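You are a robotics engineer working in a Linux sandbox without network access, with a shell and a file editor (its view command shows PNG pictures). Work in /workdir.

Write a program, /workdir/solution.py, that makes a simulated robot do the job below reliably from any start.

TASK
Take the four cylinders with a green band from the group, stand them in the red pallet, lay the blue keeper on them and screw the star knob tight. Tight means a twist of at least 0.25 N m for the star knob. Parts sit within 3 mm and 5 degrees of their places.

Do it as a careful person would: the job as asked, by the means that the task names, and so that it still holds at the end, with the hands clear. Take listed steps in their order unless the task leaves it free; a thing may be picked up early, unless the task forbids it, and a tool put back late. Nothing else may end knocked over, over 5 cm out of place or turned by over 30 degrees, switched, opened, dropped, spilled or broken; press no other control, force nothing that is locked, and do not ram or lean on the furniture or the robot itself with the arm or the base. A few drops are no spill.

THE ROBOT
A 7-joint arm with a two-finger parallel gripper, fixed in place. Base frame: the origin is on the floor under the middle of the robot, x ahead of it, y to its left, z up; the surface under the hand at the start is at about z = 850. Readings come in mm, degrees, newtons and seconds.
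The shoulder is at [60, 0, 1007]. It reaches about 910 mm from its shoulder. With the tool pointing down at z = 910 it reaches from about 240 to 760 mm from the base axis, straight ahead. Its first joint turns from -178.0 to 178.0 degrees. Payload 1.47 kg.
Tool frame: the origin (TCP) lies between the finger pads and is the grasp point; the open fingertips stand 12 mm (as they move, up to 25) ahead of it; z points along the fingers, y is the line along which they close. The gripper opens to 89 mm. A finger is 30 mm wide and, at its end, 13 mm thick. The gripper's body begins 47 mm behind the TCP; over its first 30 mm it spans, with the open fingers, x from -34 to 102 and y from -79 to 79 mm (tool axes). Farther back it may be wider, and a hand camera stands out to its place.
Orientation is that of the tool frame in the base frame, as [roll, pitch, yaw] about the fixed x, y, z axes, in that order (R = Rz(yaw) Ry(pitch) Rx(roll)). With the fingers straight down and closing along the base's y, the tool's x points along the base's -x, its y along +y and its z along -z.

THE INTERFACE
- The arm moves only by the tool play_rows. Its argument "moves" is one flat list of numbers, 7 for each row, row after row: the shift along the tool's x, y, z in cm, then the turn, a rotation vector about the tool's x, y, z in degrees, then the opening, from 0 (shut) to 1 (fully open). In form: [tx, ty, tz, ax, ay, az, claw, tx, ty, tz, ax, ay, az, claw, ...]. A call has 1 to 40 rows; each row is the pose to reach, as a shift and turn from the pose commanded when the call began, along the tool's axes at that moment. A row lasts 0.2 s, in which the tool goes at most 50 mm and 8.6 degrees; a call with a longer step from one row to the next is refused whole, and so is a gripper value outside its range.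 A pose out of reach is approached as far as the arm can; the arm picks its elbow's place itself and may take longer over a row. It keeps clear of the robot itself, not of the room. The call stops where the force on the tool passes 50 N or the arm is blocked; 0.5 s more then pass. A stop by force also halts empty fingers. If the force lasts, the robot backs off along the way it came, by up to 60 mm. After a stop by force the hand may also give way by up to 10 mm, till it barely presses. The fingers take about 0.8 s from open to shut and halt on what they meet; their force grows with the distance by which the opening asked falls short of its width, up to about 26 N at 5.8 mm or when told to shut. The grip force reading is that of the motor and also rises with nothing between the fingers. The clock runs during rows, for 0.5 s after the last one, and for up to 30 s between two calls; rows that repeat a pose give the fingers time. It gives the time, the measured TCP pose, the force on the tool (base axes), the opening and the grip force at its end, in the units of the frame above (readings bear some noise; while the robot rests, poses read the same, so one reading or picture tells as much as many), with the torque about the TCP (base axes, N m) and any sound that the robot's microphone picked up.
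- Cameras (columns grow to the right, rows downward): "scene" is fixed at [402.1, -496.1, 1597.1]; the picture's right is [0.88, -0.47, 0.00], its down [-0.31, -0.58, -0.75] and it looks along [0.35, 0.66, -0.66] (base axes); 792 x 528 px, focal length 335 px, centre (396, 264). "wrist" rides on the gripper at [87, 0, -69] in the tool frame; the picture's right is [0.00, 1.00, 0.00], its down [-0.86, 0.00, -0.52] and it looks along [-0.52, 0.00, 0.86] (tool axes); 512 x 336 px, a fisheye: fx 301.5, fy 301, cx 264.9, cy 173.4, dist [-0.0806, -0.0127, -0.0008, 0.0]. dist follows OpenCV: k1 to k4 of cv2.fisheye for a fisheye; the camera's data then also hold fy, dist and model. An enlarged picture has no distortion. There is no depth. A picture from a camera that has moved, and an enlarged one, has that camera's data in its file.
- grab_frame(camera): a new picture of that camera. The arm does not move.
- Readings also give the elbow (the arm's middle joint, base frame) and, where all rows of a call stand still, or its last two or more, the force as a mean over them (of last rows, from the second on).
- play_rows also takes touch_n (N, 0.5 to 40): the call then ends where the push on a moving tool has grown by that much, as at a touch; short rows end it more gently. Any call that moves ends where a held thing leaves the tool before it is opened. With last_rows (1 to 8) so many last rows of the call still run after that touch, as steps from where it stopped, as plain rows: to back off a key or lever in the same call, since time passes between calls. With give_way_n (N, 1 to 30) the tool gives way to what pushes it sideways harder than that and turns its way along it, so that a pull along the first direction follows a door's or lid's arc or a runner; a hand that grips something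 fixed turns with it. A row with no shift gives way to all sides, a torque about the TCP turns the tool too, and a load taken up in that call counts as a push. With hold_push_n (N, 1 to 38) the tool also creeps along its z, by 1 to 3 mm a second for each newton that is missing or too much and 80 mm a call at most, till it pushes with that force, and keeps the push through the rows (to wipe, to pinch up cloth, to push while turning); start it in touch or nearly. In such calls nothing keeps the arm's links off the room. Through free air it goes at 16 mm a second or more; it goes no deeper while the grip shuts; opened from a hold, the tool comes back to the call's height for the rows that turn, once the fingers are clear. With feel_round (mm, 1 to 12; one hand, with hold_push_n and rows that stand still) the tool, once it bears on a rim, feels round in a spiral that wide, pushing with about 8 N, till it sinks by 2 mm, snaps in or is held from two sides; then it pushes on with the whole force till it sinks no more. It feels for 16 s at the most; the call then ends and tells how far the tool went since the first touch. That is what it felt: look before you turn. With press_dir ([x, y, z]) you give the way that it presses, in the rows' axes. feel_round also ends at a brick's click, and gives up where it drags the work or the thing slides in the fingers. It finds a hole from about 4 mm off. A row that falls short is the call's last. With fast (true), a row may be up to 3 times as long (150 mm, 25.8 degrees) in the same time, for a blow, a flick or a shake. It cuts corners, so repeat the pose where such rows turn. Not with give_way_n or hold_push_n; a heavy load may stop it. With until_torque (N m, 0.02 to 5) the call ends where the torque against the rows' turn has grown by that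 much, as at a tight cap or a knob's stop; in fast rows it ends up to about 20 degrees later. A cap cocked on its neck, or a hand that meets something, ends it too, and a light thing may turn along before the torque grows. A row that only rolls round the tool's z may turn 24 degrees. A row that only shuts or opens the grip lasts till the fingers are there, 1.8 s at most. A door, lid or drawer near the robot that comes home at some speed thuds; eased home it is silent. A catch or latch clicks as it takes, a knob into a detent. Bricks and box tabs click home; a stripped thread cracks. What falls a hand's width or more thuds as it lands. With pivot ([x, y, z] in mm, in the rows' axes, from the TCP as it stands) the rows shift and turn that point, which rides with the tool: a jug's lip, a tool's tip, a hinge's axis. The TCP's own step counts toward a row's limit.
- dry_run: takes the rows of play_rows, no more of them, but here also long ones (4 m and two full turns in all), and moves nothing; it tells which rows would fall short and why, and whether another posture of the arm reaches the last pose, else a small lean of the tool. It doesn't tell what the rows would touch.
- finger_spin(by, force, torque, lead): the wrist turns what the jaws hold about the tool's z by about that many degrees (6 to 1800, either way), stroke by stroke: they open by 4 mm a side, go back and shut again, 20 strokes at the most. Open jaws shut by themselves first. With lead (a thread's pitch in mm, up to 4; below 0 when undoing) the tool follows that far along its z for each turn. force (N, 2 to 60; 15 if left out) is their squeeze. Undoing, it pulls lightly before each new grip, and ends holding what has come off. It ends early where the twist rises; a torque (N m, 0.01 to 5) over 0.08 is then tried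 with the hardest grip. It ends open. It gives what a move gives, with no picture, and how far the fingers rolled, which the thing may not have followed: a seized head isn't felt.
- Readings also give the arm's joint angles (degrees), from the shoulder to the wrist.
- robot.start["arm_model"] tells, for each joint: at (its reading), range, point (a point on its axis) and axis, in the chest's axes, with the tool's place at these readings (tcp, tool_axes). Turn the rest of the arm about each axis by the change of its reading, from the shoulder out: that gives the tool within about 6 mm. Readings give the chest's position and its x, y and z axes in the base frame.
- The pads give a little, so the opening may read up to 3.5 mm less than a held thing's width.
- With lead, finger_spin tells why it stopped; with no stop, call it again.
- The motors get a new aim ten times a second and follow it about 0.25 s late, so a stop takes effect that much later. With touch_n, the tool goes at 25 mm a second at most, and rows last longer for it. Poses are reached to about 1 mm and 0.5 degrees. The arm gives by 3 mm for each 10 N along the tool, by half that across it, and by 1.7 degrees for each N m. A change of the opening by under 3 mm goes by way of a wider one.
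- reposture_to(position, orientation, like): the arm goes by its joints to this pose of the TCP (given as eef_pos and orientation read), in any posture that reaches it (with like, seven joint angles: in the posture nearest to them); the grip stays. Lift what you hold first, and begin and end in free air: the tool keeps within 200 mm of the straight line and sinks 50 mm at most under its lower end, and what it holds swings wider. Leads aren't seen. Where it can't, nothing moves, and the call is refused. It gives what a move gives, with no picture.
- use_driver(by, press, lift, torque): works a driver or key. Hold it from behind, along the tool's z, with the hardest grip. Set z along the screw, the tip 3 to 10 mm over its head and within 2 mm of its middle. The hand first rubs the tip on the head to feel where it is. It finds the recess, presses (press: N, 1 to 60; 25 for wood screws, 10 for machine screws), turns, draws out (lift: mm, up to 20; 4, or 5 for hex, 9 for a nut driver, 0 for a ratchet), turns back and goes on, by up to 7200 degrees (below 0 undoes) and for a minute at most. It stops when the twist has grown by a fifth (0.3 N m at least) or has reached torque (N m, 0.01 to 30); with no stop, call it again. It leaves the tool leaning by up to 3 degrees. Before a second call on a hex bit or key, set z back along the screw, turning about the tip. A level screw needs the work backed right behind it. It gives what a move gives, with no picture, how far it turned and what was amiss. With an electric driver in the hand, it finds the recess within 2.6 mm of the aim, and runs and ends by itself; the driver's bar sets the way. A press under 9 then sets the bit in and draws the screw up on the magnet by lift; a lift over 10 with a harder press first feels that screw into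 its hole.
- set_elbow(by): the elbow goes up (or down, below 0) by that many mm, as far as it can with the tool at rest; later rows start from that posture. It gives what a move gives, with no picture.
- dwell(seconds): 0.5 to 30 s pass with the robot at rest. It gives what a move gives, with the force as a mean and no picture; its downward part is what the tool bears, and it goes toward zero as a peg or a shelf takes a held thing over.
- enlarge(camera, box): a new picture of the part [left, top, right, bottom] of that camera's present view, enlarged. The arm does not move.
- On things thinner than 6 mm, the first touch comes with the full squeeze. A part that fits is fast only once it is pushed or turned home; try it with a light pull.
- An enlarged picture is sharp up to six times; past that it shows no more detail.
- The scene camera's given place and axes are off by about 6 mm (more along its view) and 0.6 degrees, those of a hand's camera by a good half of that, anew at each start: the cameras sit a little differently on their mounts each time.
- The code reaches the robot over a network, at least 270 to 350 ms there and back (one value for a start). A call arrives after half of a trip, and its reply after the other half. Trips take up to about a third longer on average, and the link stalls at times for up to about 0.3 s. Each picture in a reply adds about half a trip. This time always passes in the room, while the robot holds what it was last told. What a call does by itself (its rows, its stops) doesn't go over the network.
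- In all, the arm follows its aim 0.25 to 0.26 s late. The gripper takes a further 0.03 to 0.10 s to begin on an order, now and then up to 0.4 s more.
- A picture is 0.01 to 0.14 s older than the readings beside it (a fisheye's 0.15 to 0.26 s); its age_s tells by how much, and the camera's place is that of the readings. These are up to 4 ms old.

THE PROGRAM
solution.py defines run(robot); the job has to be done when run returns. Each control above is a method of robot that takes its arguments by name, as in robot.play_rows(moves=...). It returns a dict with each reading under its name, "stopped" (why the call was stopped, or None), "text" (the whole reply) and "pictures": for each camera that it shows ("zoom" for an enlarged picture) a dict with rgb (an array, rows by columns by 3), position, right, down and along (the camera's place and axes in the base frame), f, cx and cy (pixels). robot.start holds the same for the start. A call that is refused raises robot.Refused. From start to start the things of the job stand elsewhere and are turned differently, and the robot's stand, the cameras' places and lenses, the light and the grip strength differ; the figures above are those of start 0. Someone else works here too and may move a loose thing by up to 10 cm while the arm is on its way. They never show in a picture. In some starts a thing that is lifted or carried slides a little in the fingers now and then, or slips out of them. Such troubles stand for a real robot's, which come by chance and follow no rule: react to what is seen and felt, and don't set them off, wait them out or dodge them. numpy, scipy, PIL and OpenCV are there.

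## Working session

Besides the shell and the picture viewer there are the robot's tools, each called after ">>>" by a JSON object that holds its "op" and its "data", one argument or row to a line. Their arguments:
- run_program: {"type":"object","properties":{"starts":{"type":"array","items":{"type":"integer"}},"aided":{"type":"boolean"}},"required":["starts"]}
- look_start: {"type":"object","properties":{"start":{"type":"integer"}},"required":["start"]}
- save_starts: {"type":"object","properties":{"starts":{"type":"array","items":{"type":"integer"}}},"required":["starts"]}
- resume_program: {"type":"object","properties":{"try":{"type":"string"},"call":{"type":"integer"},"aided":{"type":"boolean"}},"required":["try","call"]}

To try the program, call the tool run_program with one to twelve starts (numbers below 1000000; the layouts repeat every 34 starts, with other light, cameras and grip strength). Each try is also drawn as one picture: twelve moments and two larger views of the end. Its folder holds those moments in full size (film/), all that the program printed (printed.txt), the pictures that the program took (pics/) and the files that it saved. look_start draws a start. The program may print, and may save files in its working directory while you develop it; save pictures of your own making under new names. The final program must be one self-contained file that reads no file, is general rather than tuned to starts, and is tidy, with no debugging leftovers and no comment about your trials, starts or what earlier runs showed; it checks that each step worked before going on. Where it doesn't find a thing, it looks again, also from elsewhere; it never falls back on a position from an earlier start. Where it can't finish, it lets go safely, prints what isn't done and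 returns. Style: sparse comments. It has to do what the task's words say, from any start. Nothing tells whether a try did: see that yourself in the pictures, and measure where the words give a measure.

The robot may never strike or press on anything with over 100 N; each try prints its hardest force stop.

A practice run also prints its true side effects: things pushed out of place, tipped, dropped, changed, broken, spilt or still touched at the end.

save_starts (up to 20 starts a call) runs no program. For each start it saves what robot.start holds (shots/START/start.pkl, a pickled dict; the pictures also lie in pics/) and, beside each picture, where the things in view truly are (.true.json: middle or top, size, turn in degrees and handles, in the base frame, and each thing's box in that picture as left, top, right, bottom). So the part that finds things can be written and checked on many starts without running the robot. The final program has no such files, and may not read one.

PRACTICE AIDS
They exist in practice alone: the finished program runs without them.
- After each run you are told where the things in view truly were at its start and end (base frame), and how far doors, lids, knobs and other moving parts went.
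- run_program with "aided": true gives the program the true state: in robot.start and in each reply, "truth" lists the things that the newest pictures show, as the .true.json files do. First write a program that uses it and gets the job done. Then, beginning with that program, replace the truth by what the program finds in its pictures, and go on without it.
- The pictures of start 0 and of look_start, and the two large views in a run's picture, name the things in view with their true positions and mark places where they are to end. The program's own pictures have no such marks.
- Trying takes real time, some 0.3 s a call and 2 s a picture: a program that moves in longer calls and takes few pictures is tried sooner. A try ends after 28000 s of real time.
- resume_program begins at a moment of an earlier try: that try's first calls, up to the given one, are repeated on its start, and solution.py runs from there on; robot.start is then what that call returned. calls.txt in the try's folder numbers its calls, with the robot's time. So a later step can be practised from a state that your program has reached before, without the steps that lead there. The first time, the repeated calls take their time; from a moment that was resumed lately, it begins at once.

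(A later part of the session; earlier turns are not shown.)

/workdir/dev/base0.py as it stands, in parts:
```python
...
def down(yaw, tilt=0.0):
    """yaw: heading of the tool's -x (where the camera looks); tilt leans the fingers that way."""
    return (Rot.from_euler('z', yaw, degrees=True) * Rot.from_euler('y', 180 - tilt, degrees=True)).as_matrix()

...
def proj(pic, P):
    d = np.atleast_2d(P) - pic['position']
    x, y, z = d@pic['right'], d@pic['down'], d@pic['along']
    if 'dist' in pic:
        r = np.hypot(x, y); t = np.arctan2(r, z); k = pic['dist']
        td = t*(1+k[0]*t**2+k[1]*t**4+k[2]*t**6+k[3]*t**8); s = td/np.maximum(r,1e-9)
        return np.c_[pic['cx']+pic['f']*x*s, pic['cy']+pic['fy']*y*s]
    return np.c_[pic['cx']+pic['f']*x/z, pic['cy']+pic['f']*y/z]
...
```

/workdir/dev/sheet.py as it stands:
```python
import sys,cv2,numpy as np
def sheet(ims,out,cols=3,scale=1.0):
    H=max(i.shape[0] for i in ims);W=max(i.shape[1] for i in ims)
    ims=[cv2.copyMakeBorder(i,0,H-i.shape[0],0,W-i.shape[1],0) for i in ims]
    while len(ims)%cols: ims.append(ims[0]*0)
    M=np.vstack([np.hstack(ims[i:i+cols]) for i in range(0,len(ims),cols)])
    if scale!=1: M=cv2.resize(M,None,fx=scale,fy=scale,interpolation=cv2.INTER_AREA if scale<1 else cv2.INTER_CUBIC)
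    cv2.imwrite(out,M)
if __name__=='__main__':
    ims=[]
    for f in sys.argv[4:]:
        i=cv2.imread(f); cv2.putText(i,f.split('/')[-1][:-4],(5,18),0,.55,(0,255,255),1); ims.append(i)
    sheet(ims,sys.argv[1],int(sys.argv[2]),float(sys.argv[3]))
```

View /workdir/pics/a.png

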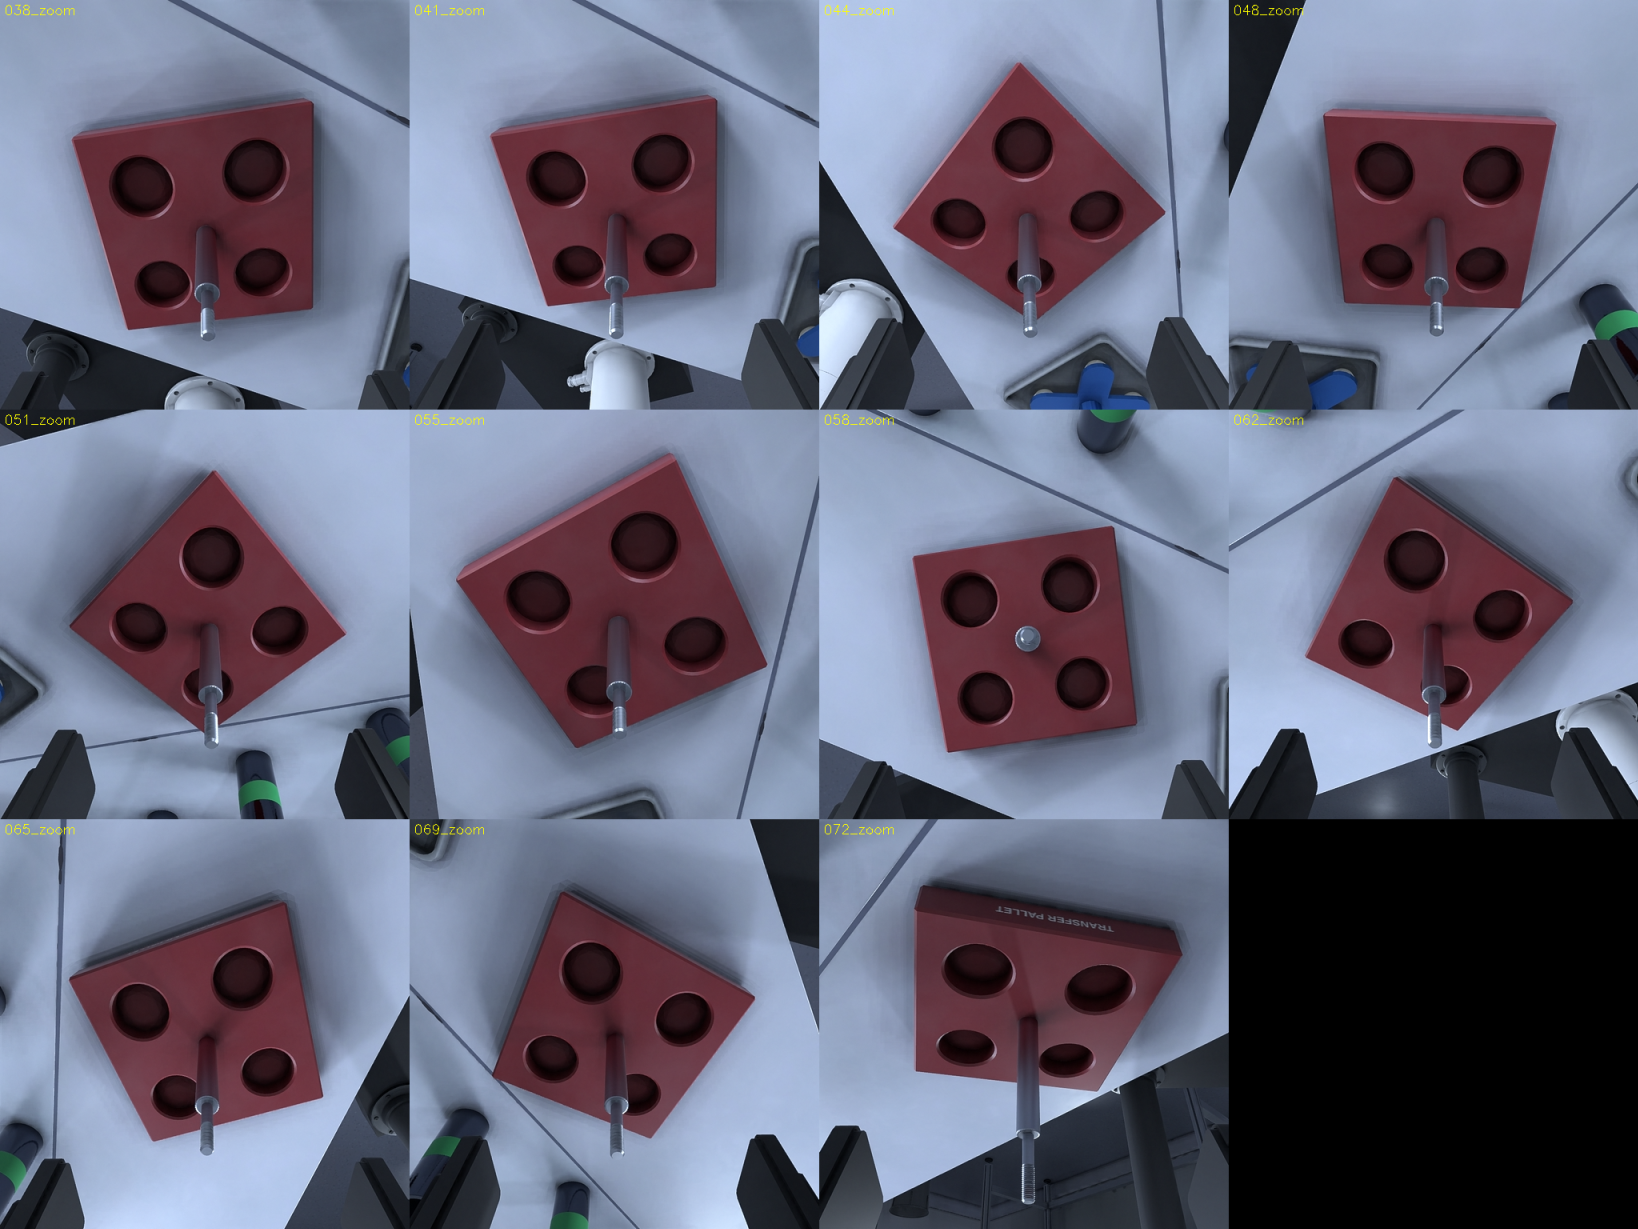

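```bash
cd /workdir; cat > dev/a1.py <<'E'
import pickle,numpy as np,cv2,sys
sys.path.insert(0,'dev')
from base0 import *
L=pickle.load(open('runs/005_start0/log.pkl','rb'))
def hit(pic,uv,z):
    uv=np.atleast_2d(uv)
    d=np.outer((uv[:,0]-pic['cx'])/pic['f'],pic['right'])+np.outer((uv[:,1]-pic['cy'])/pic['f'],pic['down'])+pic['along']
    return pic['position']+d*((z-pic['position'][2])/d[:,2])[:,None]
for e in L[:16]:
    p=e['pic'];a=p['rgb'].astype(np.float32)
    red=a[...,0]/(a.sum(2)+1)
    m=(red>0.37).astype(np.uint8)
    c=max(cv2.findContours(m,cv2.RETR_EXTERNAL,cv2.CHAIN_APPROX_NONE)[0],key=cv2.contourArea)
    h=cv2.convexHull(c)[:,0]
    W=hit(p,h,875)[:,:2].astype(np.float32);M=cv2.moments(W)
    C=np.array([p['right'],p['down'],p['along']]).T
    print(e['tag'].ljust(18),'tcp',e['p'],'cam',p['position'],Rot.from_matrix(C).as_euler('xyz',degrees=True),'pal',np.array([M['m10'],M['m01']])/M['m00'],round(np.sqrt(M['m00']),2), np.round([p['f'],p['cx'],p['cy']],1))
E
python3 dev/a1.py
```

```text
still              tcp [ 199.9  361.2 1121. ] cam [ 230.6  441.8 1190.2] [148.95   0.09 -21.03] pal [184.52 319.06] 180.87 [499.6 253.7 363.4]
still              tcp [ 199.8  361.4 1121.1] cam [ 230.5  441.9 1190.2] [148.94   0.09 -20.99] pal [184.41 318.98] 180.89 [499.9 253.6 363.2]
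still              tcp [ 199.8  361.4 1121.1] cam [ 230.5  441.9 1190.2] [148.94   0.09 -20.99] pal [184.39 318.98] 180.86 [499.9 253.6 363.2]
step [0.1, 0, 0]   tcp [ 200.3  362.5 1119.6] cam [ 230.6  443.4 1190.8] [149.     0.01 -20.99] pal [185.03 318.23] 181.23 [499.6 253.9 359.8]
step [0.1, 0, 0]   tcp [ 201.5  363.3 1120.2] cam [ 231.8  443.  1191. ] [148.99   0.09 -20.98] pal [184.44 317.49] 181.44 [502.9 255.6 358.1]
step [-0.1, 0, 0]  tcp [ 201.5  362.6 1120.3] cam [ 231.3  442.7 1189.9] [148.98   0.01 -21.04] pal [184.74 318.34] 180.58 [501.9 256.2 359.6]
step [-0.1, 0, 0]  tcp [ 199.8  360.1 1120.9] cam [ 229.5  440.7 1189.8] [148.97   0.07 -20.99] pal [183.8  318.08] 180.55 [497.4 254.6 365.1]
step [0, 0.1, 0]   tcp [ 202.   361.1 1120.2] cam [ 231.8  442.2 1190.6] [149.03   0.02 -21.06] pal [184.75 319.21] 181.03 [499.4 258.4 361.6]
step [0, 0.1, 0]   tcp [ 201.6  360.5 1120. ] cam [ 231.7  439.2 1191.3] [149.01   0.11 -21.09] pal [183.49 317.38] 181.41 [497.9 258.1 362.5]
step [0, -0.2, 0]  tcp [ 199.4  360.9 1120. ] cam [ 231.  441. 1190.] [149.06  -0.01 -20.98] pal [186.57 318.26] 180.55 [497.2 253.1 363.3]
step [0, 0, 0.1]   tcp [ 199.1  361.6 1119.3] cam [ 228.7  440.6 1188.4] [149.1    0.07 -21.09] pal [183.96 318.63] 180.17 [497.2 251.9 361.8]
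step [0, 0, -0.1]  tcp [ 198.6  361.2 1120.1] cam [ 229.9  440.7 1189.7] [149.09   0.12 -20.97] pal [185.03 318.53] 180.47 [497.4 251.2 363.7]
step [2, 0, 0]     tcp [ 206.7  379.5 1118.2] cam [ 236.9  458.2 1189.4] [148.99   0.02 -21.07] pal [183.91 317.28] 182.11 [529.8 253.4 327. ]
step [-2, 0, 0]    tcp [ 199.3  362.2 1120.7] cam [ 229.8  440.3 1190.4] [148.97   0.07 -21.05] pal [184.42 317.59] 180.8 [500.3 251.7 362.2]
step [0, 2, 0]     tcp [ 218.3  353.1 1119.8] cam [ 248.9  434.8 1189.1] [149.03   0.19 -21.15] pal [184.4  319.95] 180.53 [493.1 300.  367. ]
step [0, -2, 0]    tcp [ 198.8  361.3 1120.5] cam [ 228.8  441.2 1189.7] [148.96   0.15 -20.98] pal [183.86 318.21] 180.94 [498.1 252.4 363.6]
```

```bash
cd /workdir; python3 dev/sheet.py pics/a.png 2 1.6 runs/005_start0/pics/{055,058,072,048}_zoom.png
```

```text
(no output)
```

View /workdir/pics/a.png

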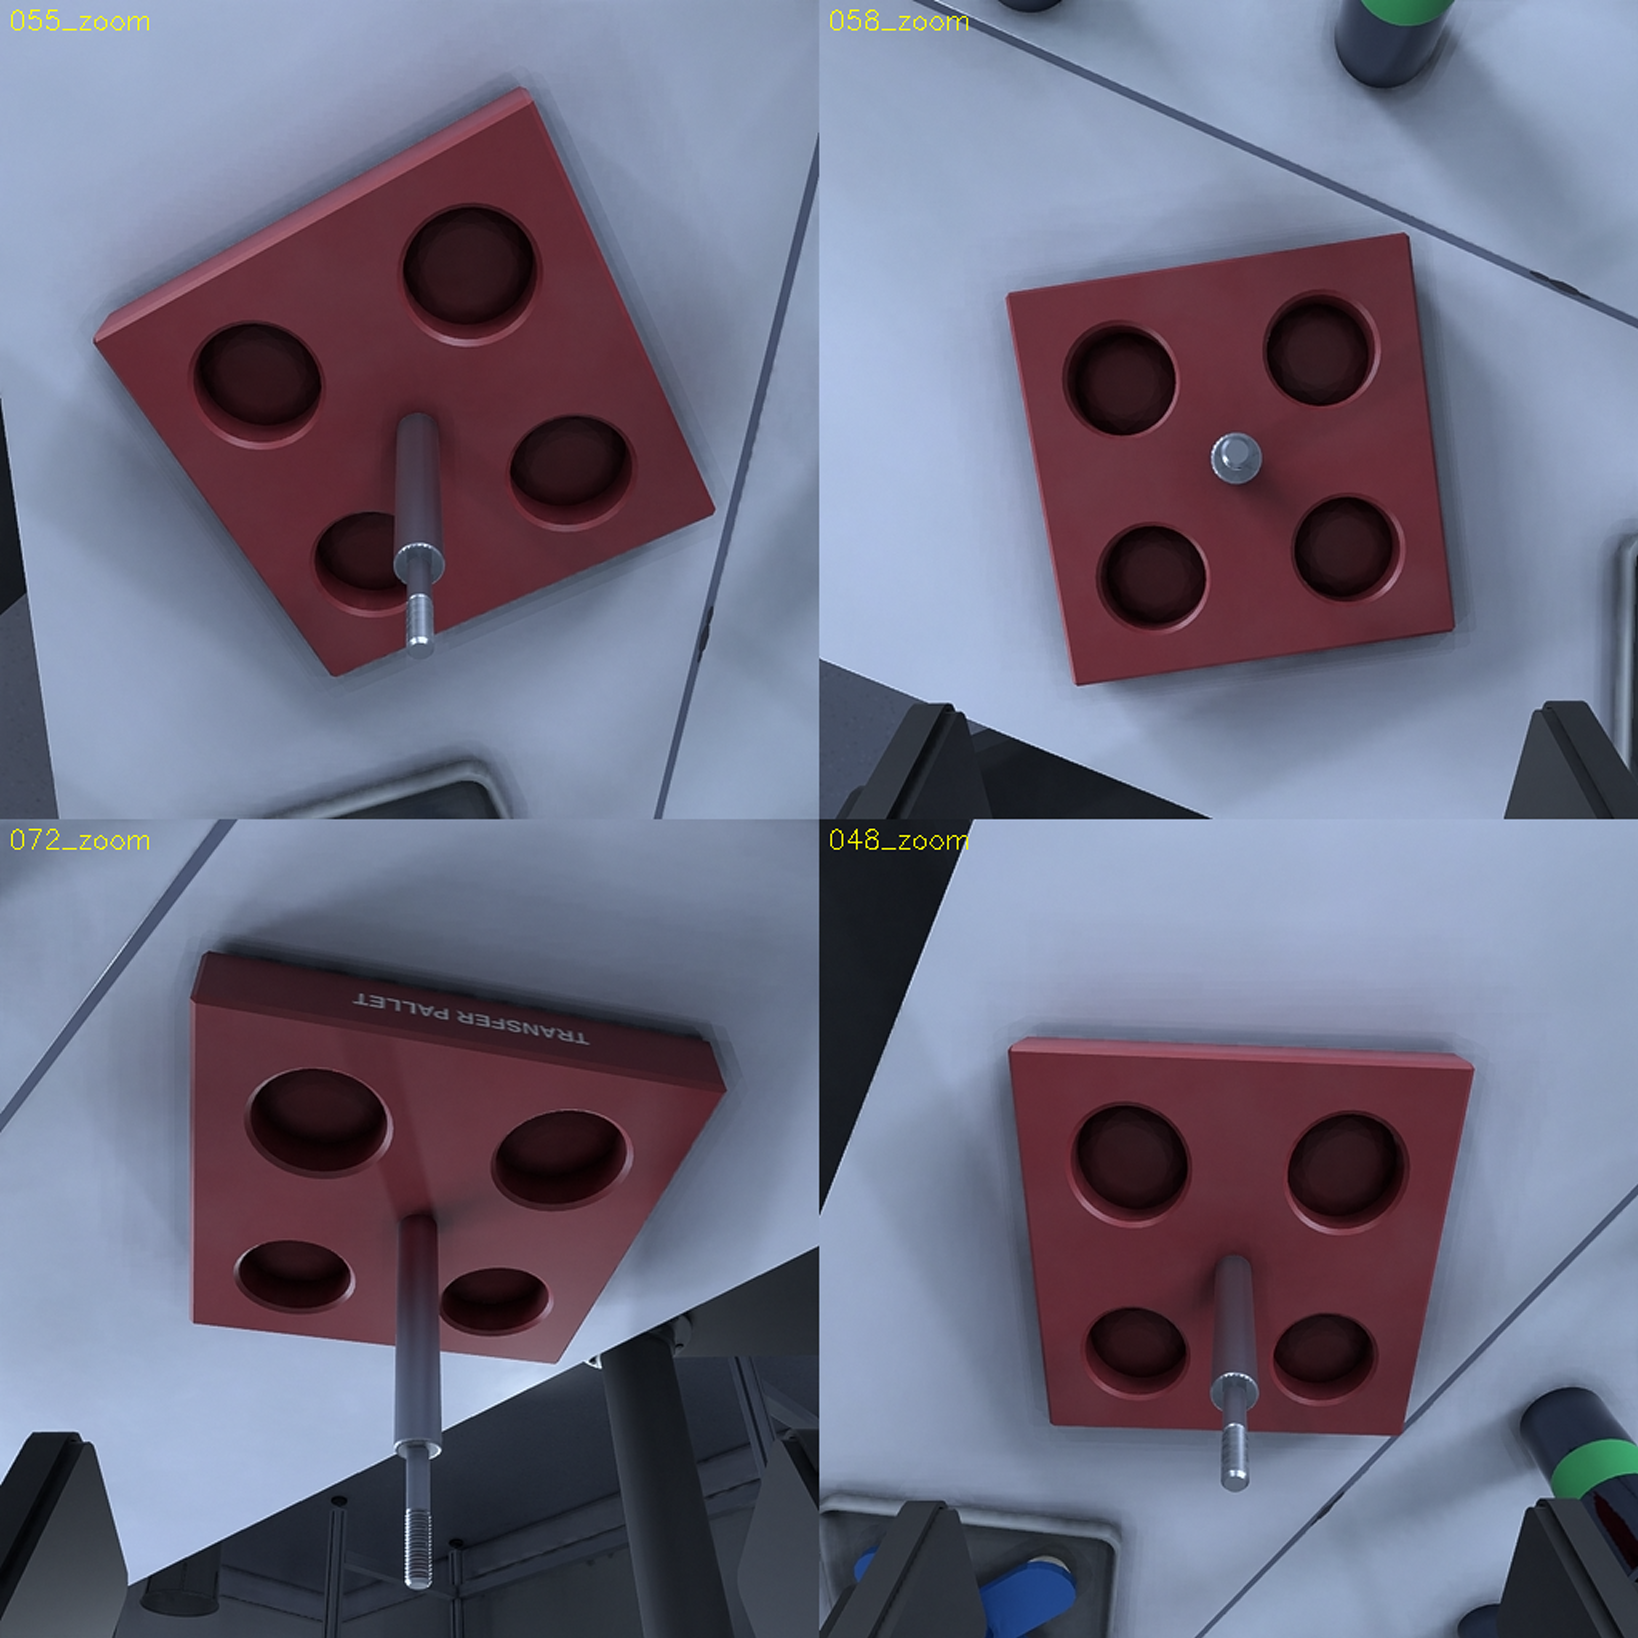

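```bash
cd /workdir; cat > dev/a2.py <<'E'
import pickle,numpy as np,cv2,sys
sys.path.insert(0,'dev')
from base0 import *
from scipy.optimize import least_squares
from scipy.ndimage import map_coordinates
from scipy.spatial import ConvexHull
L=[e for e in pickle.load(open('runs/005_start0/log.pkl','rb')) if 'dist' not in e['pic']]
P=np.array([186.,324,880]);h=np.degrees(np.arctan2(P[1],P[0]-60))
def at(yaw, z, back=40, tilt=0):
    R = down(yaw, tilt); e=np.array([np.cos(np.radians(yaw)),np.sin(np.radians(yaw)),0])
    return np.array([P[0],P[1],z])-back*e, R
p,R=at(h+180,1120);cmd=[(p,R)]*3
for d in ([.1,0,0],[.1,0,0],[-.1,0,0],[-.1,0,0],[0,.1,0],[0,.1,0],[0,-.2,0],[0,0,.1],[0,0,-.1],[2,0,0],[-2,0,0],[0,2,0],[0,-2,0]):
    p=p+R@d*10;cmd.append((p,R))
for dy,z,back,tilt in ((0,1080,40,0),(50,1080,40,0),(100,1100,40,0),(145,1080,40,0),(70,1200,90,0),(0,1100,-60,-25),(-50,1080,40,0),(-100,1100,40,0),(-145,1080,40,0),(-70,1070,150,20)):
    tp,tR=at(h+180+dy,z,back,tilt);m=L[len(cmd)-1]
    p=p+R@m['R'].T@(tp-m['p']);R=R@m['R'].T@tR;cmd.append((p,R))
for e,(p,R) in zip(L,cmd):
    print(e['tag'].ljust(18),e['p']-p,Rot.from_matrix(e['R']@R.T).as_rotvec(degrees=True), R.T@(e['pic']['position']-p))
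C0=np.array([[0,1,0],[-.856,0,-.517],[-.517,0,.856]]).T;C0/=np.linalg.norm(C0,axis=0)
def campic(e,p,R,x):
    C=R@C0@Rot.from_rotvec(x[3:6],degrees=True).as_matrix()
    return dict(e['pic'],position=p+R@(np.array([87,0,-69])+x[:3]),right=C[:,0],down=C[:,1],along=C[:,2])
def verts(g):
    x,y,z,yaw,H,c=g;V=[]
    for sx in(-1,1):
        for sy in(-1,1):
            for a,b,zz in((90-c,90-c,0),(90,90-c,c),(90-c,90,c),(90,90-c,H-c),(90-c,90,H-c),(90-c,90-c,H)):V.append([sx*a,sy*b,zz])
    return np.array(V)@Rot.from_euler('z',yaw,degrees=True).as_matrix().T+[x,y,z]
def measure(pic,g,rng):
    uv=proj(pic,verts(g));hv=ConvexHull(uv).vertices;out=[]
    a=pic['rgb'].astype(np.float32);S=a[...,0]-a[...,2]
    for i,j in zip(hv,np.roll(hv,-1)):
        d=uv[j]-uv[i];l=np.linalg.norm(d)
        if l<40:continue
        n=np.array([d[1],-d[0]])/l
        for t in np.linspace(.06,.94,25):
            s=np.arange(-rng,rng+.1,.5);q=uv[i]+t*d+s[:,None]*n
            v=map_coordinates(a[...,1]+a[...,2],[q[:,1]-.5,q[:,0]-.5],order=1);r=map_coordinates(S,[q[:,1]-.5,q[:,0]-.5],order=1)
            gr=v[2:]-v[:-2];k=gr[2:-2].argmax()+2
            if gr[k]<25 or r[max(0,k-4)]<5:continue
            w=np.maximum(gr[k-2:k+3],0);o=(w*s[k-1:k+4]).sum()/w.sum()
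            out.append((i,j,*(uv[i]+t*d+o*n)))
    return np.array(out)
def res(pic,g,M):
    uv=proj(pic,verts(g));a=uv[M[:,0].astype(int)];d=uv[M[:,1].astype(int)]-a;d/=np.linalg.norm(d,axis=1)[:,None]
    q=M[:,2:]-a;return q[:,0]*d[:,1]-q[:,1]*d[:,0]
if __name__=='__main__':
  for name,poses in(('cmd',cmd),('meas',[(e['p'],e['R']) for e in L])):
    x=np.array([0,0,0,0,0,0,186,324,850,77,25,1.5])
    for rng in(14,8,4,4):
        Ms=[measure(campic(e,*c,x),x[6:],rng) for e,c in zip(L,poses)]
        f=lambda x:np.concatenate([res(campic(e,*c,x),x[6:],M)*(1 if k>14 else .3) for k,(e,c,M) in enumerate(zip(L,poses,Ms))])
        x=least_squares(f,x,loss='soft_l1').x
    print(name,x,f(x).std())
    for e,c,M in zip(L,poses,Ms):
        g=lambda d:res(campic(e,c[0]+d[:3],Rot.from_rotvec([0,0,d[3]],degrees=True).as_matrix()@c[1],x),x[6:],M)
        r=least_squares(g,np.zeros(4),loss='soft_l1',f_scale=.3);print(e['tag'].ljust(18),r.x,len(M),np.median(abs(r.fun)).round(2))
E
python3 dev/a2.py
```

```text
still              [-0.6  -0.08  1.  ] [0.22 0.02 0.05] [ 85.96  -1.13 -70.2 ]
still              [-0.7   0.12  1.1 ] [0.22 0.02 0.25] [ 86.01  -1.26 -70.2 ]
still              [-0.7   0.12  1.1 ] [0.22 0.02 0.25] [ 86.01  -1.26 -70.2 ]
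step [0.1, 0, 0]   [-0.56  0.29 -0.4 ] [0.22 0.02 0.25] [ 86.45  -1.71 -70.8 ]
step [0.1, 0, 0]   [0.28 0.16 0.2 ] [0.22 0.02 0.15] [ 85.51  -0.45 -71.  ]
step [-0.1, 0, 0]  [0.64 0.39 0.3 ] [0.22 0.02 0.25] [ 86.05  -0.8  -69.9 ]
step [-0.1, 0, 0]  [-0.7  -1.18  0.9 ] [0.22 0.02 0.25] [ 84.53  -1.76 -69.8 ]
step [0, 0.1, 0]   [0.57 0.18 0.2 ] [0.22 0.02 0.15] [ 86.76  -1.16 -70.6 ]
step [0, 0.1, 0]   [-0.76 -0.06  0.  ] [0.22 0.02 0.15] [ 83.93  -1.16 -71.3 ]
step [0, -0.2, 0]  [-1.1  -0.38  0.  ] [0.22 0.02 0.25] [ 85.35  -0.47 -70.  ]
step [0, 0, 0.1]   [-1.4   0.32  0.3 ] [0.22 0.02 0.25] [ 84.15  -2.46 -69.4 ]
step [0, 0, -0.1]  [-1.9  -0.08  0.1 ] [0.22 0.02 0.25] [ 84.68  -1.38 -69.7 ]
step [2, 0, 0]     [-1.05 -0.42 -1.8 ] [0.13 0.06 0.25] [ 83.52  -1.2  -69.4 ]
step [-2, 0, 0]    [-1.2   0.92  0.7 ] [0.22 0.02 0.15] [ 84.27  -1.33 -70.4 ]
step [0, 2, 0]     [-0.84 -0.93 -0.2 ] [0.22 0.02 0.15] [ 86.06  -1.54 -69.1 ]
step [0, -2, 0]    [-1.7   0.02  0.5 ] [ 0.19 -0.07  0.25] [ 84.74  -2.59 -69.7 ]
ring               [ 0.86 -0.32  1.3 ] [-0.02  0.22  0.1 ] [ 85.69   1.03 -70.6 ]
ring               [ 1.39 -1.45 -0.76] [-0.1  -0.05 -0.15] [ 84.53  -1.49 -68.48]
ring               [ 1.24 -0.87 -0.23] [-0.22 -0.13  0.1 ] [ 86.07  -0.32 -69.87]
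ring               [ 0.1  -0.81  2.6 ] [0.2  0.15 0.05] [ 87.88  -0.17 -71.82]
ring               [-0.8   0.51 -0.43] [-0.01  0.07  0.1 ] [ 86.41  -1.68 -68.74]
ring               [0.34 1.   0.23] [-0.11 -0.19 -0.17] [ 86.05  -1.17 -69.23]
ring               [-0.66  2.63 -0.6 ] [-0.08  0.03  0.08] [ 86.28  -1.56 -68.81]
ring               [-0.7   0.7   0.05] [ 0.09 -0.07  0.13] [ 84.61   0.84 -69.06]
ring               [ 0.46  0.34 -0.41] [-0.03  0.    0.08] [ 88.66   1.76 -69.17]
ring               [-0.16 -2.51 -0.24] [-0.02  0.2  -0.07] [ 84.85   2.41 -67.23]
cmd [  1.89  -3.34  -4.2    0.7    0.31  -1.44 186.43 324.57 495.95  78.26 765.26 381.07] 0.7383974314844194
still              [0.65 0.22 1.49 0.06] 98 0.3
still              [0.72 0.32 1.53 0.13] 98 0.26
still              [0.71 0.33 1.55 0.15] 98 0.24
step [0.1, 0, 0]   [0.27 1.13 1.19 0.13] 86 0.6
step [0.1, 0, 0]   [1.26 1.11 1.44 0.1 ] 97 0.26
step [-0.1, 0, 0]  [1.1  1.12 1.48 0.11] 98 0.28
step [-0.1, 0, 0]  [0.55 0.33 1.4  0.15] 98 0.25
step [0, 0.1, 0]   [1.19 1.09 1.41 0.12] 98 0.26
step [0, 0.1, 0]   [0.72 0.16 1.44 0.16] 98 0.28
step [0, -0.2, 0]  [0.01 0.69 1.15 0.09] 97 0.32
step [0, 0, 0.1]   [-0.06  0.65  0.92  0.1 ] 98 0.31
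step [0, 0, -0.1]  [-0.05  0.62  0.94  0.1 ] 98 0.31
step [2, 0, 0]     [ 0.28  0.37 -0.04  0.11] 93 0.3
step [-2, 0, 0]    [0.02 0.16 1.37 0.12] 97 0.36
step [0, 2, 0]     [0.23 0.79 0.15 0.11] 98 0.2
step [0, -2, 0]    [-0.43  0.35 -0.06  0.08] 98 0.2
ring               [ 1.34 -0.65  2.52 -0.17] 64 0.15
ring               [-0.43 -1.52 -0.85 -0.08] 59 0.04
ring               [-0.19  0.11 -0.52  0.06] 75 0.11
ring               [-0.3   0.3   1.67 -0.02] 74 0.17
ring               [ 0.76 -0.7  -1.07  0.03] 73 0.12
ring               [ 1.42 -0.29 -0.39 -0.29] 92 0.15
ring               [-0.19  1.48  0.01  0.05] 91 0.13
ring               [-0.53  0.51  0.18  0.03] 95 0.16
ring               [ 0.04 -0.6  -0.08 -0.  ] 98 0.17
ring               [-1.16  0.49 -1.6   0.08] 39 0.23
meas [  7.26   1.59  -7.44  -0.03  -0.73   0.97 186.41 324.31 869.04  75.8   12.81   1.02] 0.6300281866797272
still              [ 0.31 -0.07  0.12  0.15] 98 0.07
still              [ 0.45 -0.15  0.15  0.04] 98 0.08
still              [ 0.47 -0.15  0.13  0.04] 98 0.07
step [0.1, 0, 0]   [0.02 1.13 1.74 0.04] 98 0.07
step [0.1, 0, 0]   [0.19 0.72 1.04 0.14] 98 0.05
step [-0.1, 0, 0]  [-0.36  0.49  0.98  0.05] 97 0.08
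step [-0.1, 0, 0]  [0.3  1.19 0.33 0.04] 98 0.07
step [0, 0.1, 0]   [-0.31  0.55  0.97  0.13] 98 0.07
step [0, 0.1, 0]   [ 0.5  -0.25  1.15  0.15] 98 0.06
step [0, -0.2, 0]  [0.05 0.85 1.23 0.03] 98 0.09
step [0, 0, 0.1]   [0.27 0.14 0.88 0.05] 97 0.07
step [0, 0, -0.1]  [0.82 0.51 1.   0.05] 98 0.07
step [2, 0, 0]     [1.52 1.27 1.52 0.04] 93 0.11
step [-2, 0, 0]    [ 0.19 -1.04  0.54  0.14] 98 0.08
step [0, 2, 0]     [-0.18  0.45  0.12  0.1 ] 98 0.08
step [0, -2, 0]    [-0.42  0.46  0.11  0.04] 98 0.09
ring               [ 0.26 -0.14  0.53 -0.08] 97 0.08
ring               [-1.51 -1.08  1.3   0.06] 90 0.5
ring               [ 0.82  0.09 -1.28  0.07] 74 0.11
ring               [0.08 0.52 0.27 0.02] 99 0.31
ring               [ 1.73 -1.03 -2.29  0.16] 73 0.1
ring               [ 0.24 -0.03 -1.61 -0.11] 97 0.16
ring               [-0.42 -0.78 -0.46  0.14] 98 0.2
ring               [ 0.46  0.3  -0.6   0.05] 94 0.28
ring               [-0.26 -0.51 -0.64  0.09] 98 0.14
ring               [-0.77  0.5   0.26 -0.11] 82 0.46
```

```bash
cd /workdir; sed -i 's/enumerate(zip(L,poses,Ms))\])/enumerate(zip(L,poses,Ms))]+[x[:3]\/2,x[3:6]*5,[(x[8]-850)*10,(x[11]-1.5)*10]])/' dev/a2.py; python3 dev/a2.py | tail -54
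```

```text
cmd [  7.26  -3.41  -4.13  -0.04   0.64  -3.31 186.25 324.29 858.19  80.14  23.67   5.  ] 2.0950549736618815
still              [0.35 0.64 0.42 0.08] 98 0.12
still              [0.4  0.77 0.48 0.16] 98 0.11
still              [0.42 0.76 0.45 0.16] 98 0.13
step [0.1, 0, 0]   [-0.69 -0.53 -0.36  0.36] 87 0.46
step [0.1, 0, 0]   [ 0.28 -1.03 -0.55  0.34] 89 0.38
step [-0.1, 0, 0]  [ 0.19 -1.12 -0.48  0.3 ] 89 0.41
step [-0.1, 0, 0]  [0.25 0.79 0.38 0.18] 98 0.13
step [0, 0.1, 0]   [ 0.46 -0.24 -0.46  0.29] 89 0.4
step [0, 0.1, 0]   [0.44 0.62 0.34 0.18] 98 0.12
step [0, -0.2, 0]  [-0.42  1.2   0.5   0.15] 97 0.11
step [0, 0, 0.1]   [-0.54  1.2   0.47  0.18] 97 0.13
step [0, 0, -0.1]  [-0.47  1.17  0.38  0.18] 97 0.14
step [2, 0, 0]     [-0.76  0.63 -1.6   0.23] 73 0.15
step [-2, 0, 0]    [-0.32  0.6   0.55  0.15] 97 0.11
step [0, 2, 0]     [-0.1   1.01 -1.68  0.2 ] 91 0.23
step [0, -2, 0]    [-1.06  0.97 -0.18  0.16] 98 0.11
ring               [ 0.55 -0.23  1.18 -0.05] 98 0.19
ring               [ 0.45  0.06  2.52 -0.2 ] 74 0.21
ring               [-1.15 -0.43 -1.44  0.09] 98 0.29
ring               [-0.81  0.47  2.23 -0.09] 99 0.2
ring               [ 1.44 -2.22 -4.95  0.07] 93 0.18
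ring               [ 0.53 -0.75 -2.23 -0.34] 97 0.12
ring               [-1.22  1.08 -1.22  0.1 ] 97 0.24
ring               [-0.07  0.95 -1.91  0.1 ] 96 0.35
ring               [-0.13 -0.5  -1.29  0.01] 98 0.17
ring               [ 1.97 -0.46  2.08  0.18] 83 0.49
meas [  8.35   1.27  -6.81  -0.18  -0.62   0.53 186.37 324.28 863.39  76.28  18.99   2.02] 2.7962480181172236
still              [0.38 0.11 0.25 0.18] 98 0.11
still              [0.52 0.03 0.27 0.05] 98 0.14
still              [0.53 0.03 0.26 0.06] 98 0.13
step [0.1, 0, 0]   [0.06 1.31 1.79 0.06] 97 0.1
step [0.1, 0, 0]   [0.24 0.94 1.09 0.15] 98 0.13
step [-0.1, 0, 0]  [-0.29  0.7   1.11  0.06] 97 0.12
step [-0.1, 0, 0]  [0.31 1.1  0.21 0.08] 93 0.15
step [0, 0.1, 0]   [-0.21  0.75  1.06  0.14] 98 0.12
step [0, 0.1, 0]   [ 0.57 -0.05  1.25  0.18] 98 0.09
step [0, -0.2, 0]  [0.13 1.03 1.34 0.03] 97 0.12
step [0, 0, 0.1]   [0.33 0.33 1.06 0.07] 97 0.12
step [0, 0, -0.1]  [0.89 0.67 1.08 0.07] 98 0.1
step [2, 0, 0]     [1.26 0.77 1.08 0.06] 73 0.13
step [-2, 0, 0]    [ 0.26 -0.88  0.65  0.17] 98 0.11
step [0, 2, 0]     [-0.08  0.74  0.14  0.14] 98 0.15
step [0, -2, 0]    [-0.37  0.62  0.18  0.07] 98 0.1
ring               [ 0.24  0.07  0.58 -0.05] 97 0.16
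ring               [-1.29 -0.65  1.66  0.1 ] 85 0.39
ring               [ 0.95  0.06 -1.44  0.08] 76 0.11
ring               [0.28 0.54 0.1  0.06] 99 0.25
ring               [ 1.81 -1.34 -2.86  0.21] 73 0.1
ring               [ 0.12 -0.4  -1.93 -0.06] 98 0.14
ring               [-0.51 -0.92 -0.44  0.11] 98 0.25
ring               [ 0.59  0.35 -0.91  0.11] 95 0.35
ring               [-0.41 -0.59 -0.6   0.13] 98 0.16
ring               [ 0.6   0.43  0.51 -0.03] 76 0.25
```

```bash
cd /workdir; cat > dev/a3.py <<'E'
from a2 import *
from sheet import sheet
ims=[]
for e in L[16:]:
    im=cv2.resize(e['pic']['rgb'][...,::-1],None,fx=1,fy=1)
    for H,col in((25,(0,255,0)),):
        uv=proj(e['pic'],verts([186,324,850,77,H,1.5]))
        cv2.polylines(im,[(cv2.convexHull(uv.astype(np.float32))*16).astype(np.int32)],True,col,1,cv2.LINE_AA,4)
    for z in(850,875,975,1022):
        u=proj(e['pic'],[186,324,z])[0];cv2.circle(im,tuple(int(v) for v in u),2,(0,255,255),-1)
    ims.append(im)
sheet(ims[:9],'pics/a.png',3)
E
python3 dev/a3.py >/dev/null
```

```text
(no output)
```

View /workdir/pics/a.png

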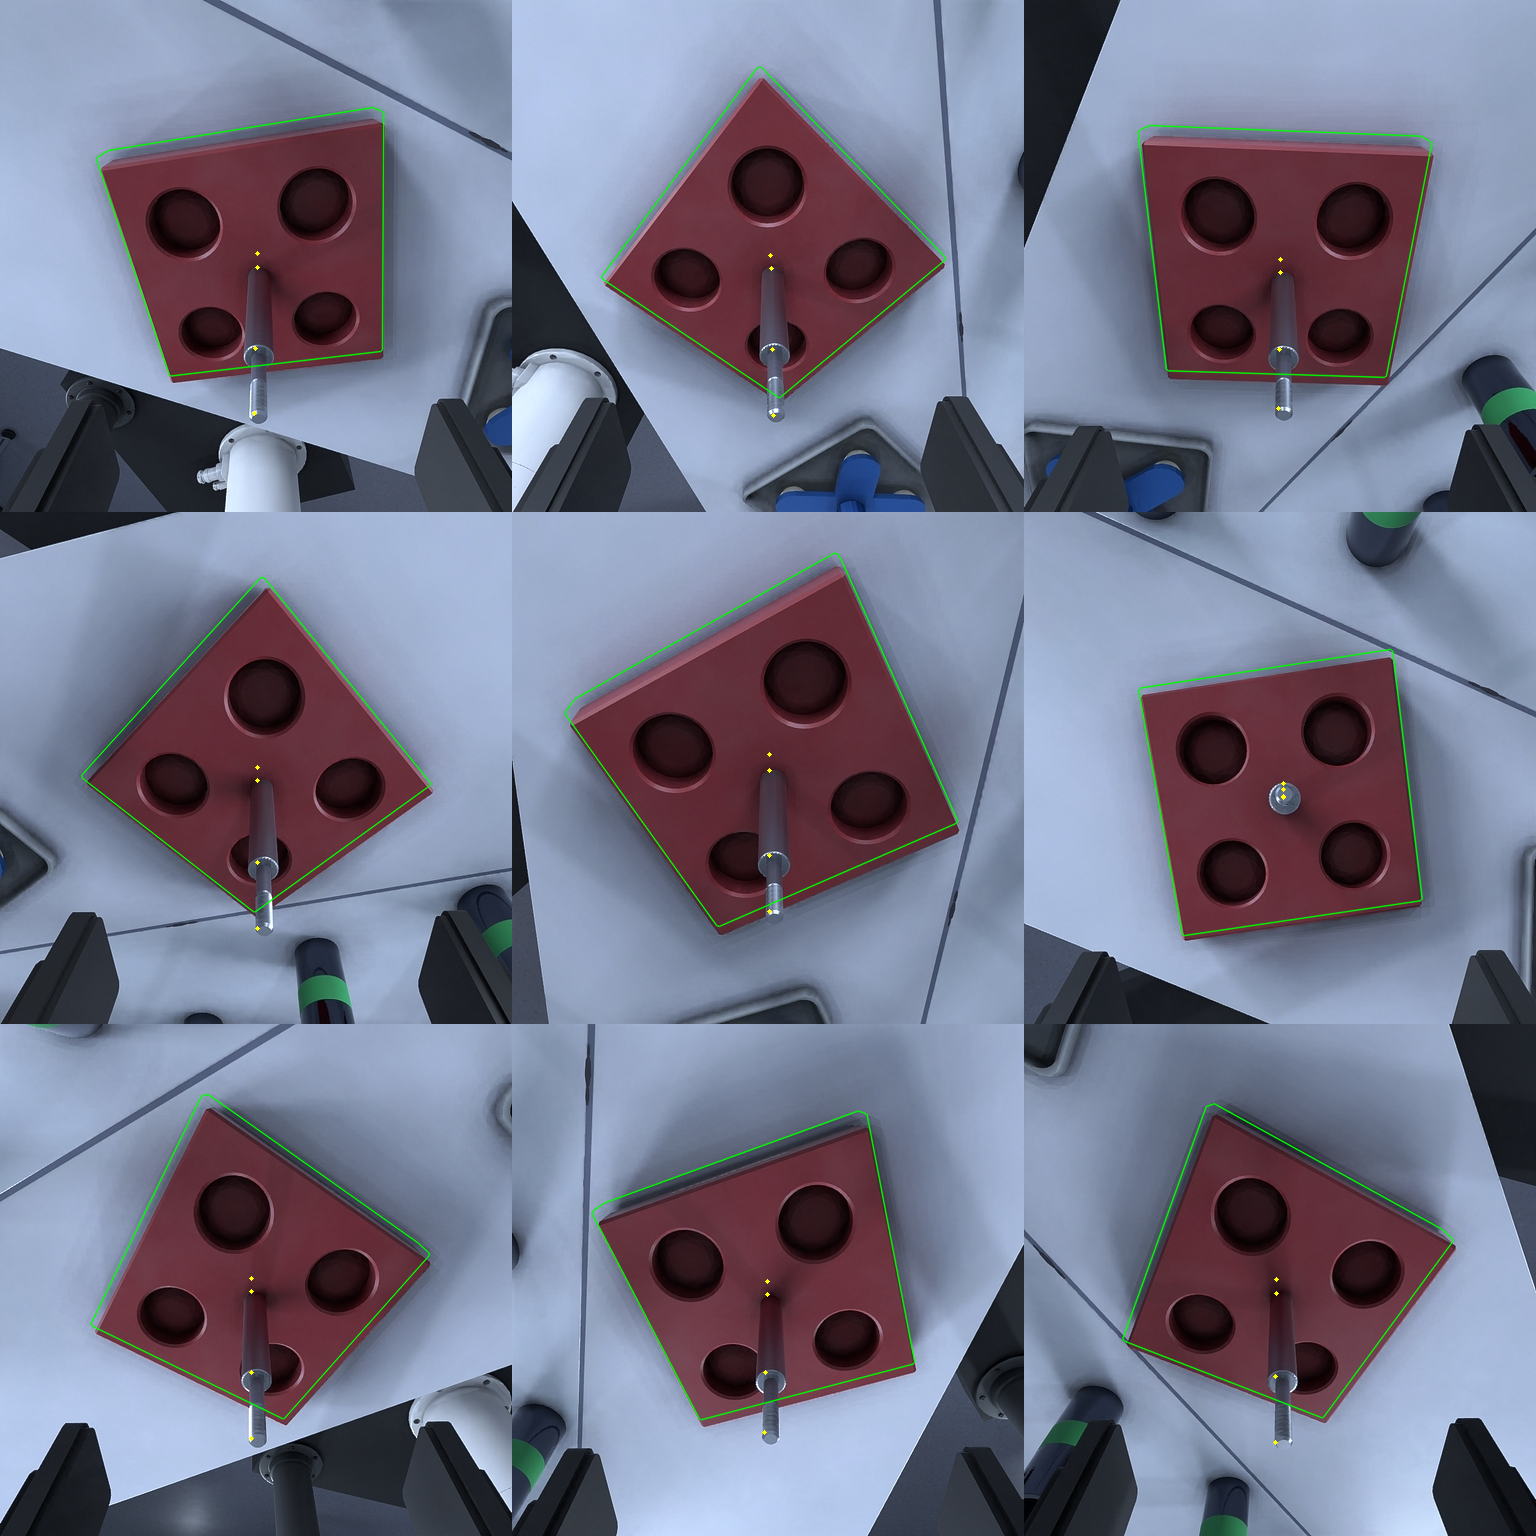

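```bash
cd /workdir; cat > dev/a4.py <<'E'
from a2 import *
from sheet import sheet
def edge(a,q,n,rng,mode):
    s=np.arange(-rng,rng+.1,.5);Q=q[:,None]+s[None,:,None]*n[:,None]
    v=np.stack([map_coordinates(a[...,c],[Q[...,1]-.5,Q[...,0]-.5],order=1) for c in range(3)],-1)
    gr=v[:,2:]-v[:,:-2]
    if mode=='red':
        r=v[...,0]/v.sum(2); sc=-(r[:,2:]-r[:,:-2]); k=sc[:,4:-4].argmax(1)+4
        g=np.linalg.norm(gr,axis=2); idx=np.arange(g.shape[1])[None]
        g=g*(abs(idx-k[:,None])<=4); ok=sc.max(1)>.03
    else: g=np.maximum(gr[...,0],0); ok=g.max(1)>12
    k=np.clip(g.argmax(1),2,g.shape[1]-3);I=k[:,None]+np.arange(-2,3);w=np.take_along_axis(g,I,1)+1e-6
    o=(w*s[I+1]).sum(1)/w.sum(1);return q+o[:,None]*n,ok
def rims(g,ang,k):
    x,y,z,yaw,H,c,sp,rr=g
    c0=np.array([[1,1],[-1,1],[-1,-1],[1,-1]])[k]*sp
    W=c0@Rot.from_euler('z',yaw,degrees=True).as_matrix()[:2,:2].T+[x,y]+rr*np.c_[np.cos(ang),np.sin(ang)]
    return np.c_[W,np.full(len(W),z+H)]
def meas(pic,g,rng,rim):
    a=pic['rgb'].astype(np.float32)
    uv=proj(pic,verts(g[:6]));hv=ConvexHull(uv).vertices;out=[]
    for i,j in zip(hv,np.roll(hv,-1)):
        d=uv[j]-uv[i];l=np.linalg.norm(d)
        if l<40:continue
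        n=np.array([d[1],-d[0]])/l;t=np.linspace(.06,.94,20)
        q,ok=edge(a,uv[i]+t[:,None]*d,np.tile(n,(20,1)),rng,'red')
        out+=[(i,j,*u) for u in q[ok]]
    ang=np.tile(np.linspace(0,2*np.pi,36,endpoint=False),4);k=np.repeat(range(4),36)
    W=rims(g,ang,k);v=pic['position']-W;v/=np.linalg.norm(v,axis=1)[:,None]
    near=(v[:,0]*np.cos(ang)+v[:,1]*np.sin(ang))>.25*v[:,2]
    u=proj(pic,W);t=proj(pic,rims(g,ang+.01,k))-u;t/=np.linalg.norm(t,axis=1)[:,None];n=np.c_[-t[:,1],t[:,0]]
    q,ok=edge(a,u,n,max(rng,3),'dark');ok&=near&rim
    return np.array(out),(ang[ok],k[ok],q[ok],n[ok])
def resid(pic,g,M):
    A,(ang,k,q,n)=M
    return res(pic,g[:6],A)
sel=[0,3,4,5,6,7,8,9,10,11,12,13,14,15]+list(range(16,26))
def pics(x,poses):
    out=[]
    for i,k in enumerate(sel):
        d=x[15+6*i:21+6*i];p,R=poses[k]
        c=campic(L[k],p+d[:3],Rot.from_rotvec(d[3:],degrees=True).as_matrix()@R,x);c['f']=c['f']*(1+x[14]/100);out.append(c)
    return out
poses=[(c[0],e['R']) for c,e in zip(cmd,L)]
x=np.r_[[0,0,0,0,0,0,186,324,850,77,25,1.5,45,26,0],np.zeros(6*len(sel))];x0=x.copy()
sg=np.r_[[4,4,4,.4,.4,.4,9,9,.01,9,9,.5,3,3,float(sys.argv[1])],np.tile([1,1,1,.07,.07,.07],len(sel))]
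for rng in(22,12,6,5,5):
    Ms=[meas(c,x[6:14],rng,False) for c in pics(x,poses)]
    f=lambda x:np.concatenate([resid(c,x[6:14],M) for c,M in zip(pics(x,poses),Ms)])
    r=f(x);J=np.array([(f(x+1e-3*d)-r)/1e-3 for d in np.eye(len(x))]).T;dx=np.zeros(len(x))
    for it in range(8):
        e=r+J@dx;s=max(1.5*np.median(abs(e)),.15);w=1/(1+(e/s/2)**2)/.5**2
        dx=np.linalg.solve(J.T@(J*w[:,None])+np.diag(sg**-2),-J.T@(w*r)-(x-x0)/sg**2)
    x=x+dx;print(x[:15],s)
for i,k in enumerate(sel):
    d=x[15+6*i:21+6*i]
    print(L[k]['tag'].ljust(18),d,'true-meas',poses[k][0]+d[:3]-L[k]['p'], 'cam',L[k]['R'].T@(pics(x,poses)[i]['position']-L[k]['pic']['position']))
ims=[]
for c in pics(x,poses)[-9:]:
    im=cv2.resize(c['rgb'][...,::-1],None,fx=1,fy=1)
    uv=proj(c,verts(x[6:12]))-.5
    cv2.polylines(im,[(cv2.convexHull(uv.astype(np.float32))*16).astype(np.int32)],True,(0,255,0),1,cv2.LINE_AA,4)
    for k in range(4):
        uv=proj(c,rims(x[6:14],np.linspace(0,6.28,20),np.full(20,k)))-.5
        for u in uv: cv2.circle(im,tuple(int(v*16) for v in u),8,(0,255,255),-1,cv2.LINE_AA,4)
    for z in(975,1022):
        u=proj(c,[x[6],x[7],z])[0];cv2.circle(im,tuple(int(v) for v in u),2,(0,255,255),-1)
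    ims.append(im)
sheet(ims,'pics/a.png',3)
pickle.dump((x,pics(x,poses)),open('dev/cal0.pkl','wb'))
E
python3 dev/a4.py 2 | tail -29 | head -5;python3 dev/a4.py .001 | tail -29
```

```text
[  6.85  -3.67   8.48   0.04   0.18  -0.09 186.07 323.98 850.    77.06  14.26   1.97  45.    26.     0.68] 0.17822986917351225
[  6.05  -3.09   8.48   0.13   0.08  -0.12 186.03 323.96 850.    77.04  14.51   1.97  45.    26.     0.53] 0.15
[  6.    -3.1    8.39   0.13   0.08  -0.12 186.01 323.95 850.    77.05  14.61   1.97  45.    26.     0.52] 0.15
[  5.99  -3.07   8.56   0.13   0.08  -0.13 186.01 323.95 850.    77.06  14.37   1.93  45.    26.     0.53] 0.15
[  5.93  -3.06   8.55   0.14   0.08  -0.13 186.   323.96 850.    77.05  14.4    1.92  45.    26.     0.51] 0.15
[  4.94  -3.47  11.3    0.17   0.13  -0.04 186.05 324.05 850.    76.99  13.12   2.04  45.    26.     0.  ] 0.17502256088540624
[  4.62  -2.93  10.71   0.22   0.05  -0.07 186.02 324.02 850.    76.99  13.59   2.03  45.    26.     0.  ] 0.15
[  4.63  -2.94  10.62   0.22   0.05  -0.09 186.   324.   850.    77.    13.69   2.02  45.    26.     0.  ] 0.15
[  4.54  -2.97  10.75   0.23   0.06  -0.11 185.99 324.01 850.    77.03  13.49   1.98  45.    26.     0.  ] 0.15
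[  4.59  -3.    10.78   0.22   0.06  -0.13 185.99 324.01 850.    77.05  13.48   1.97  45.    26.     0.  ] 0.15
still              [ 0.42  0.2   0.74  0.   -0.01  0.05] true-meas [ 1.02  0.28 -0.26] cam [ 5.73 -1.59 10.93]
step [0.1, 0, 0]   [ 0.1   1.58  0.86  0.03 -0.   -0.02] true-meas [0.66 1.3  1.26] cam [ 6.38 -1.99 11.38]
step [0.1, 0, 0]   [ 1.06  1.16  0.83  0.02 -0.02  0.04] true-meas [0.78 1.01 0.63] cam [ 7.28 -2.17 11.62]
step [-0.1, 0, 0]  [ 0.82  1.16  0.81  0.01 -0.02 -0.04] true-meas [0.18 0.77 0.51] cam [ 6.66 -2.06 10.54]
step [-0.1, 0, 0]  [ 0.28  0.3   0.76  0.01 -0.01 -0.01] true-meas [ 0.98  1.48 -0.14] cam [ 7.19 -1.32 10.51]
step [0, 0.1, 0]   [ 0.92  0.99  0.77  0.03 -0.02  0.03] true-meas [0.35 0.81 0.57] cam [ 5.81 -1.5  11.27]
step [0, 0.1, 0]   [ 0.47  0.04  0.71  0.01 -0.    0.04] true-meas [1.23 0.09 0.71] cam [ 7.61 -1.59 12.06]
step [0, -0.2, 0]  [-0.32  0.67  0.82  0.02  0.   -0.03] true-meas [0.78 1.05 0.82] cam [ 6.49 -3.27 10.63]
step [0, 0, 0.1]   [-0.39  0.74  0.78  0.01  0.01 -0.02] true-meas [1.01 0.42 0.48] cam [ 7.74 -1.37 10.09]
step [0, 0, -0.1]  [-0.36  0.68  0.67  0.01  0.01 -0.  ] true-meas [1.54 0.76 0.57] cam [ 7.17 -2.43 10.49]
step [2, 0, 0]     [ 0.69  1.47 -0.69 -0.02 -0.02 -0.02] true-meas [1.74 1.89 1.11] cam [ 9.58 -1.93 11.75]
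step [-2, 0, 0]    [-0.21  0.15  0.84  0.01  0.01  0.04] true-meas [ 0.98 -0.77  0.14] cam [ 7.14 -2.07 11.03]
step [0, 2, 0]     [-0.1   0.2  -0.42  0.01  0.    0.02] true-meas [ 0.73  1.13 -0.22] cam [ 5.42 -1.76 10.98]
step [0, -2, 0]    [-1.27  0.67  0.18  0.03  0.03 -0.02] true-meas [ 0.43  0.65 -0.32] cam [ 6.75 -2.14 10.98]
ring               [ 1.89  0.36  1.31 -0.04 -0.05 -0.08] true-meas [1.04 0.68 0.01] cam [ 7.07 -2.24 11.25]
ring               [-0.77 -1.6   0.81 -0.01 -0.02  0.05] true-meas [-2.16 -0.15  1.56] cam [ 6.17 -2.81  9.65]
ring               [ 0.99 -0.09 -2.13  0.    0.02  0.  ] true-meas [-0.25  0.77 -1.91] cam [ 4.72 -2.5  14.01]
ring               [ 0.14 -0.91  0.83  0.01  0.02 -0.04] true-meas [ 0.04 -0.1  -1.77] cam [ 4.07 -4.   12.73]
ring               [ 1.78 -0.92 -2.58  0.   -0.01  0.03] true-meas [ 2.58 -1.43 -2.15] cam [ 3.2  -1.   13.05]
ring               [-1.51 -5.31 -2.9  -0.13  0.05 -0.01] true-meas [-1.85 -6.31 -3.14] cam [-0.49 -1.52 11.59]
ring               [ 0.25  0.75 -1.18  0.07  0.02  0.01] true-meas [ 0.91 -1.88 -0.58] cam [ 5.86 -2.2  11.86]
ring               [ 0.09 -0.56 -1.42 -0.03  0.03 -0.02] true-meas [ 0.79 -1.27 -1.46] cam [ 7.35 -3.45 12.27]
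ring               [-0.82 -1.93 -1.42 -0.   -0.04 -0.02] true-meas [-1.28 -2.26 -1.01] cam [ 4.57 -3.58 12.32]
ring               [-4.15  0.19 -0.8   0.02  0.03  0.01] true-meas [-4.    2.7  -0.56] cam [ 3.38 -5.4  11.54]
```

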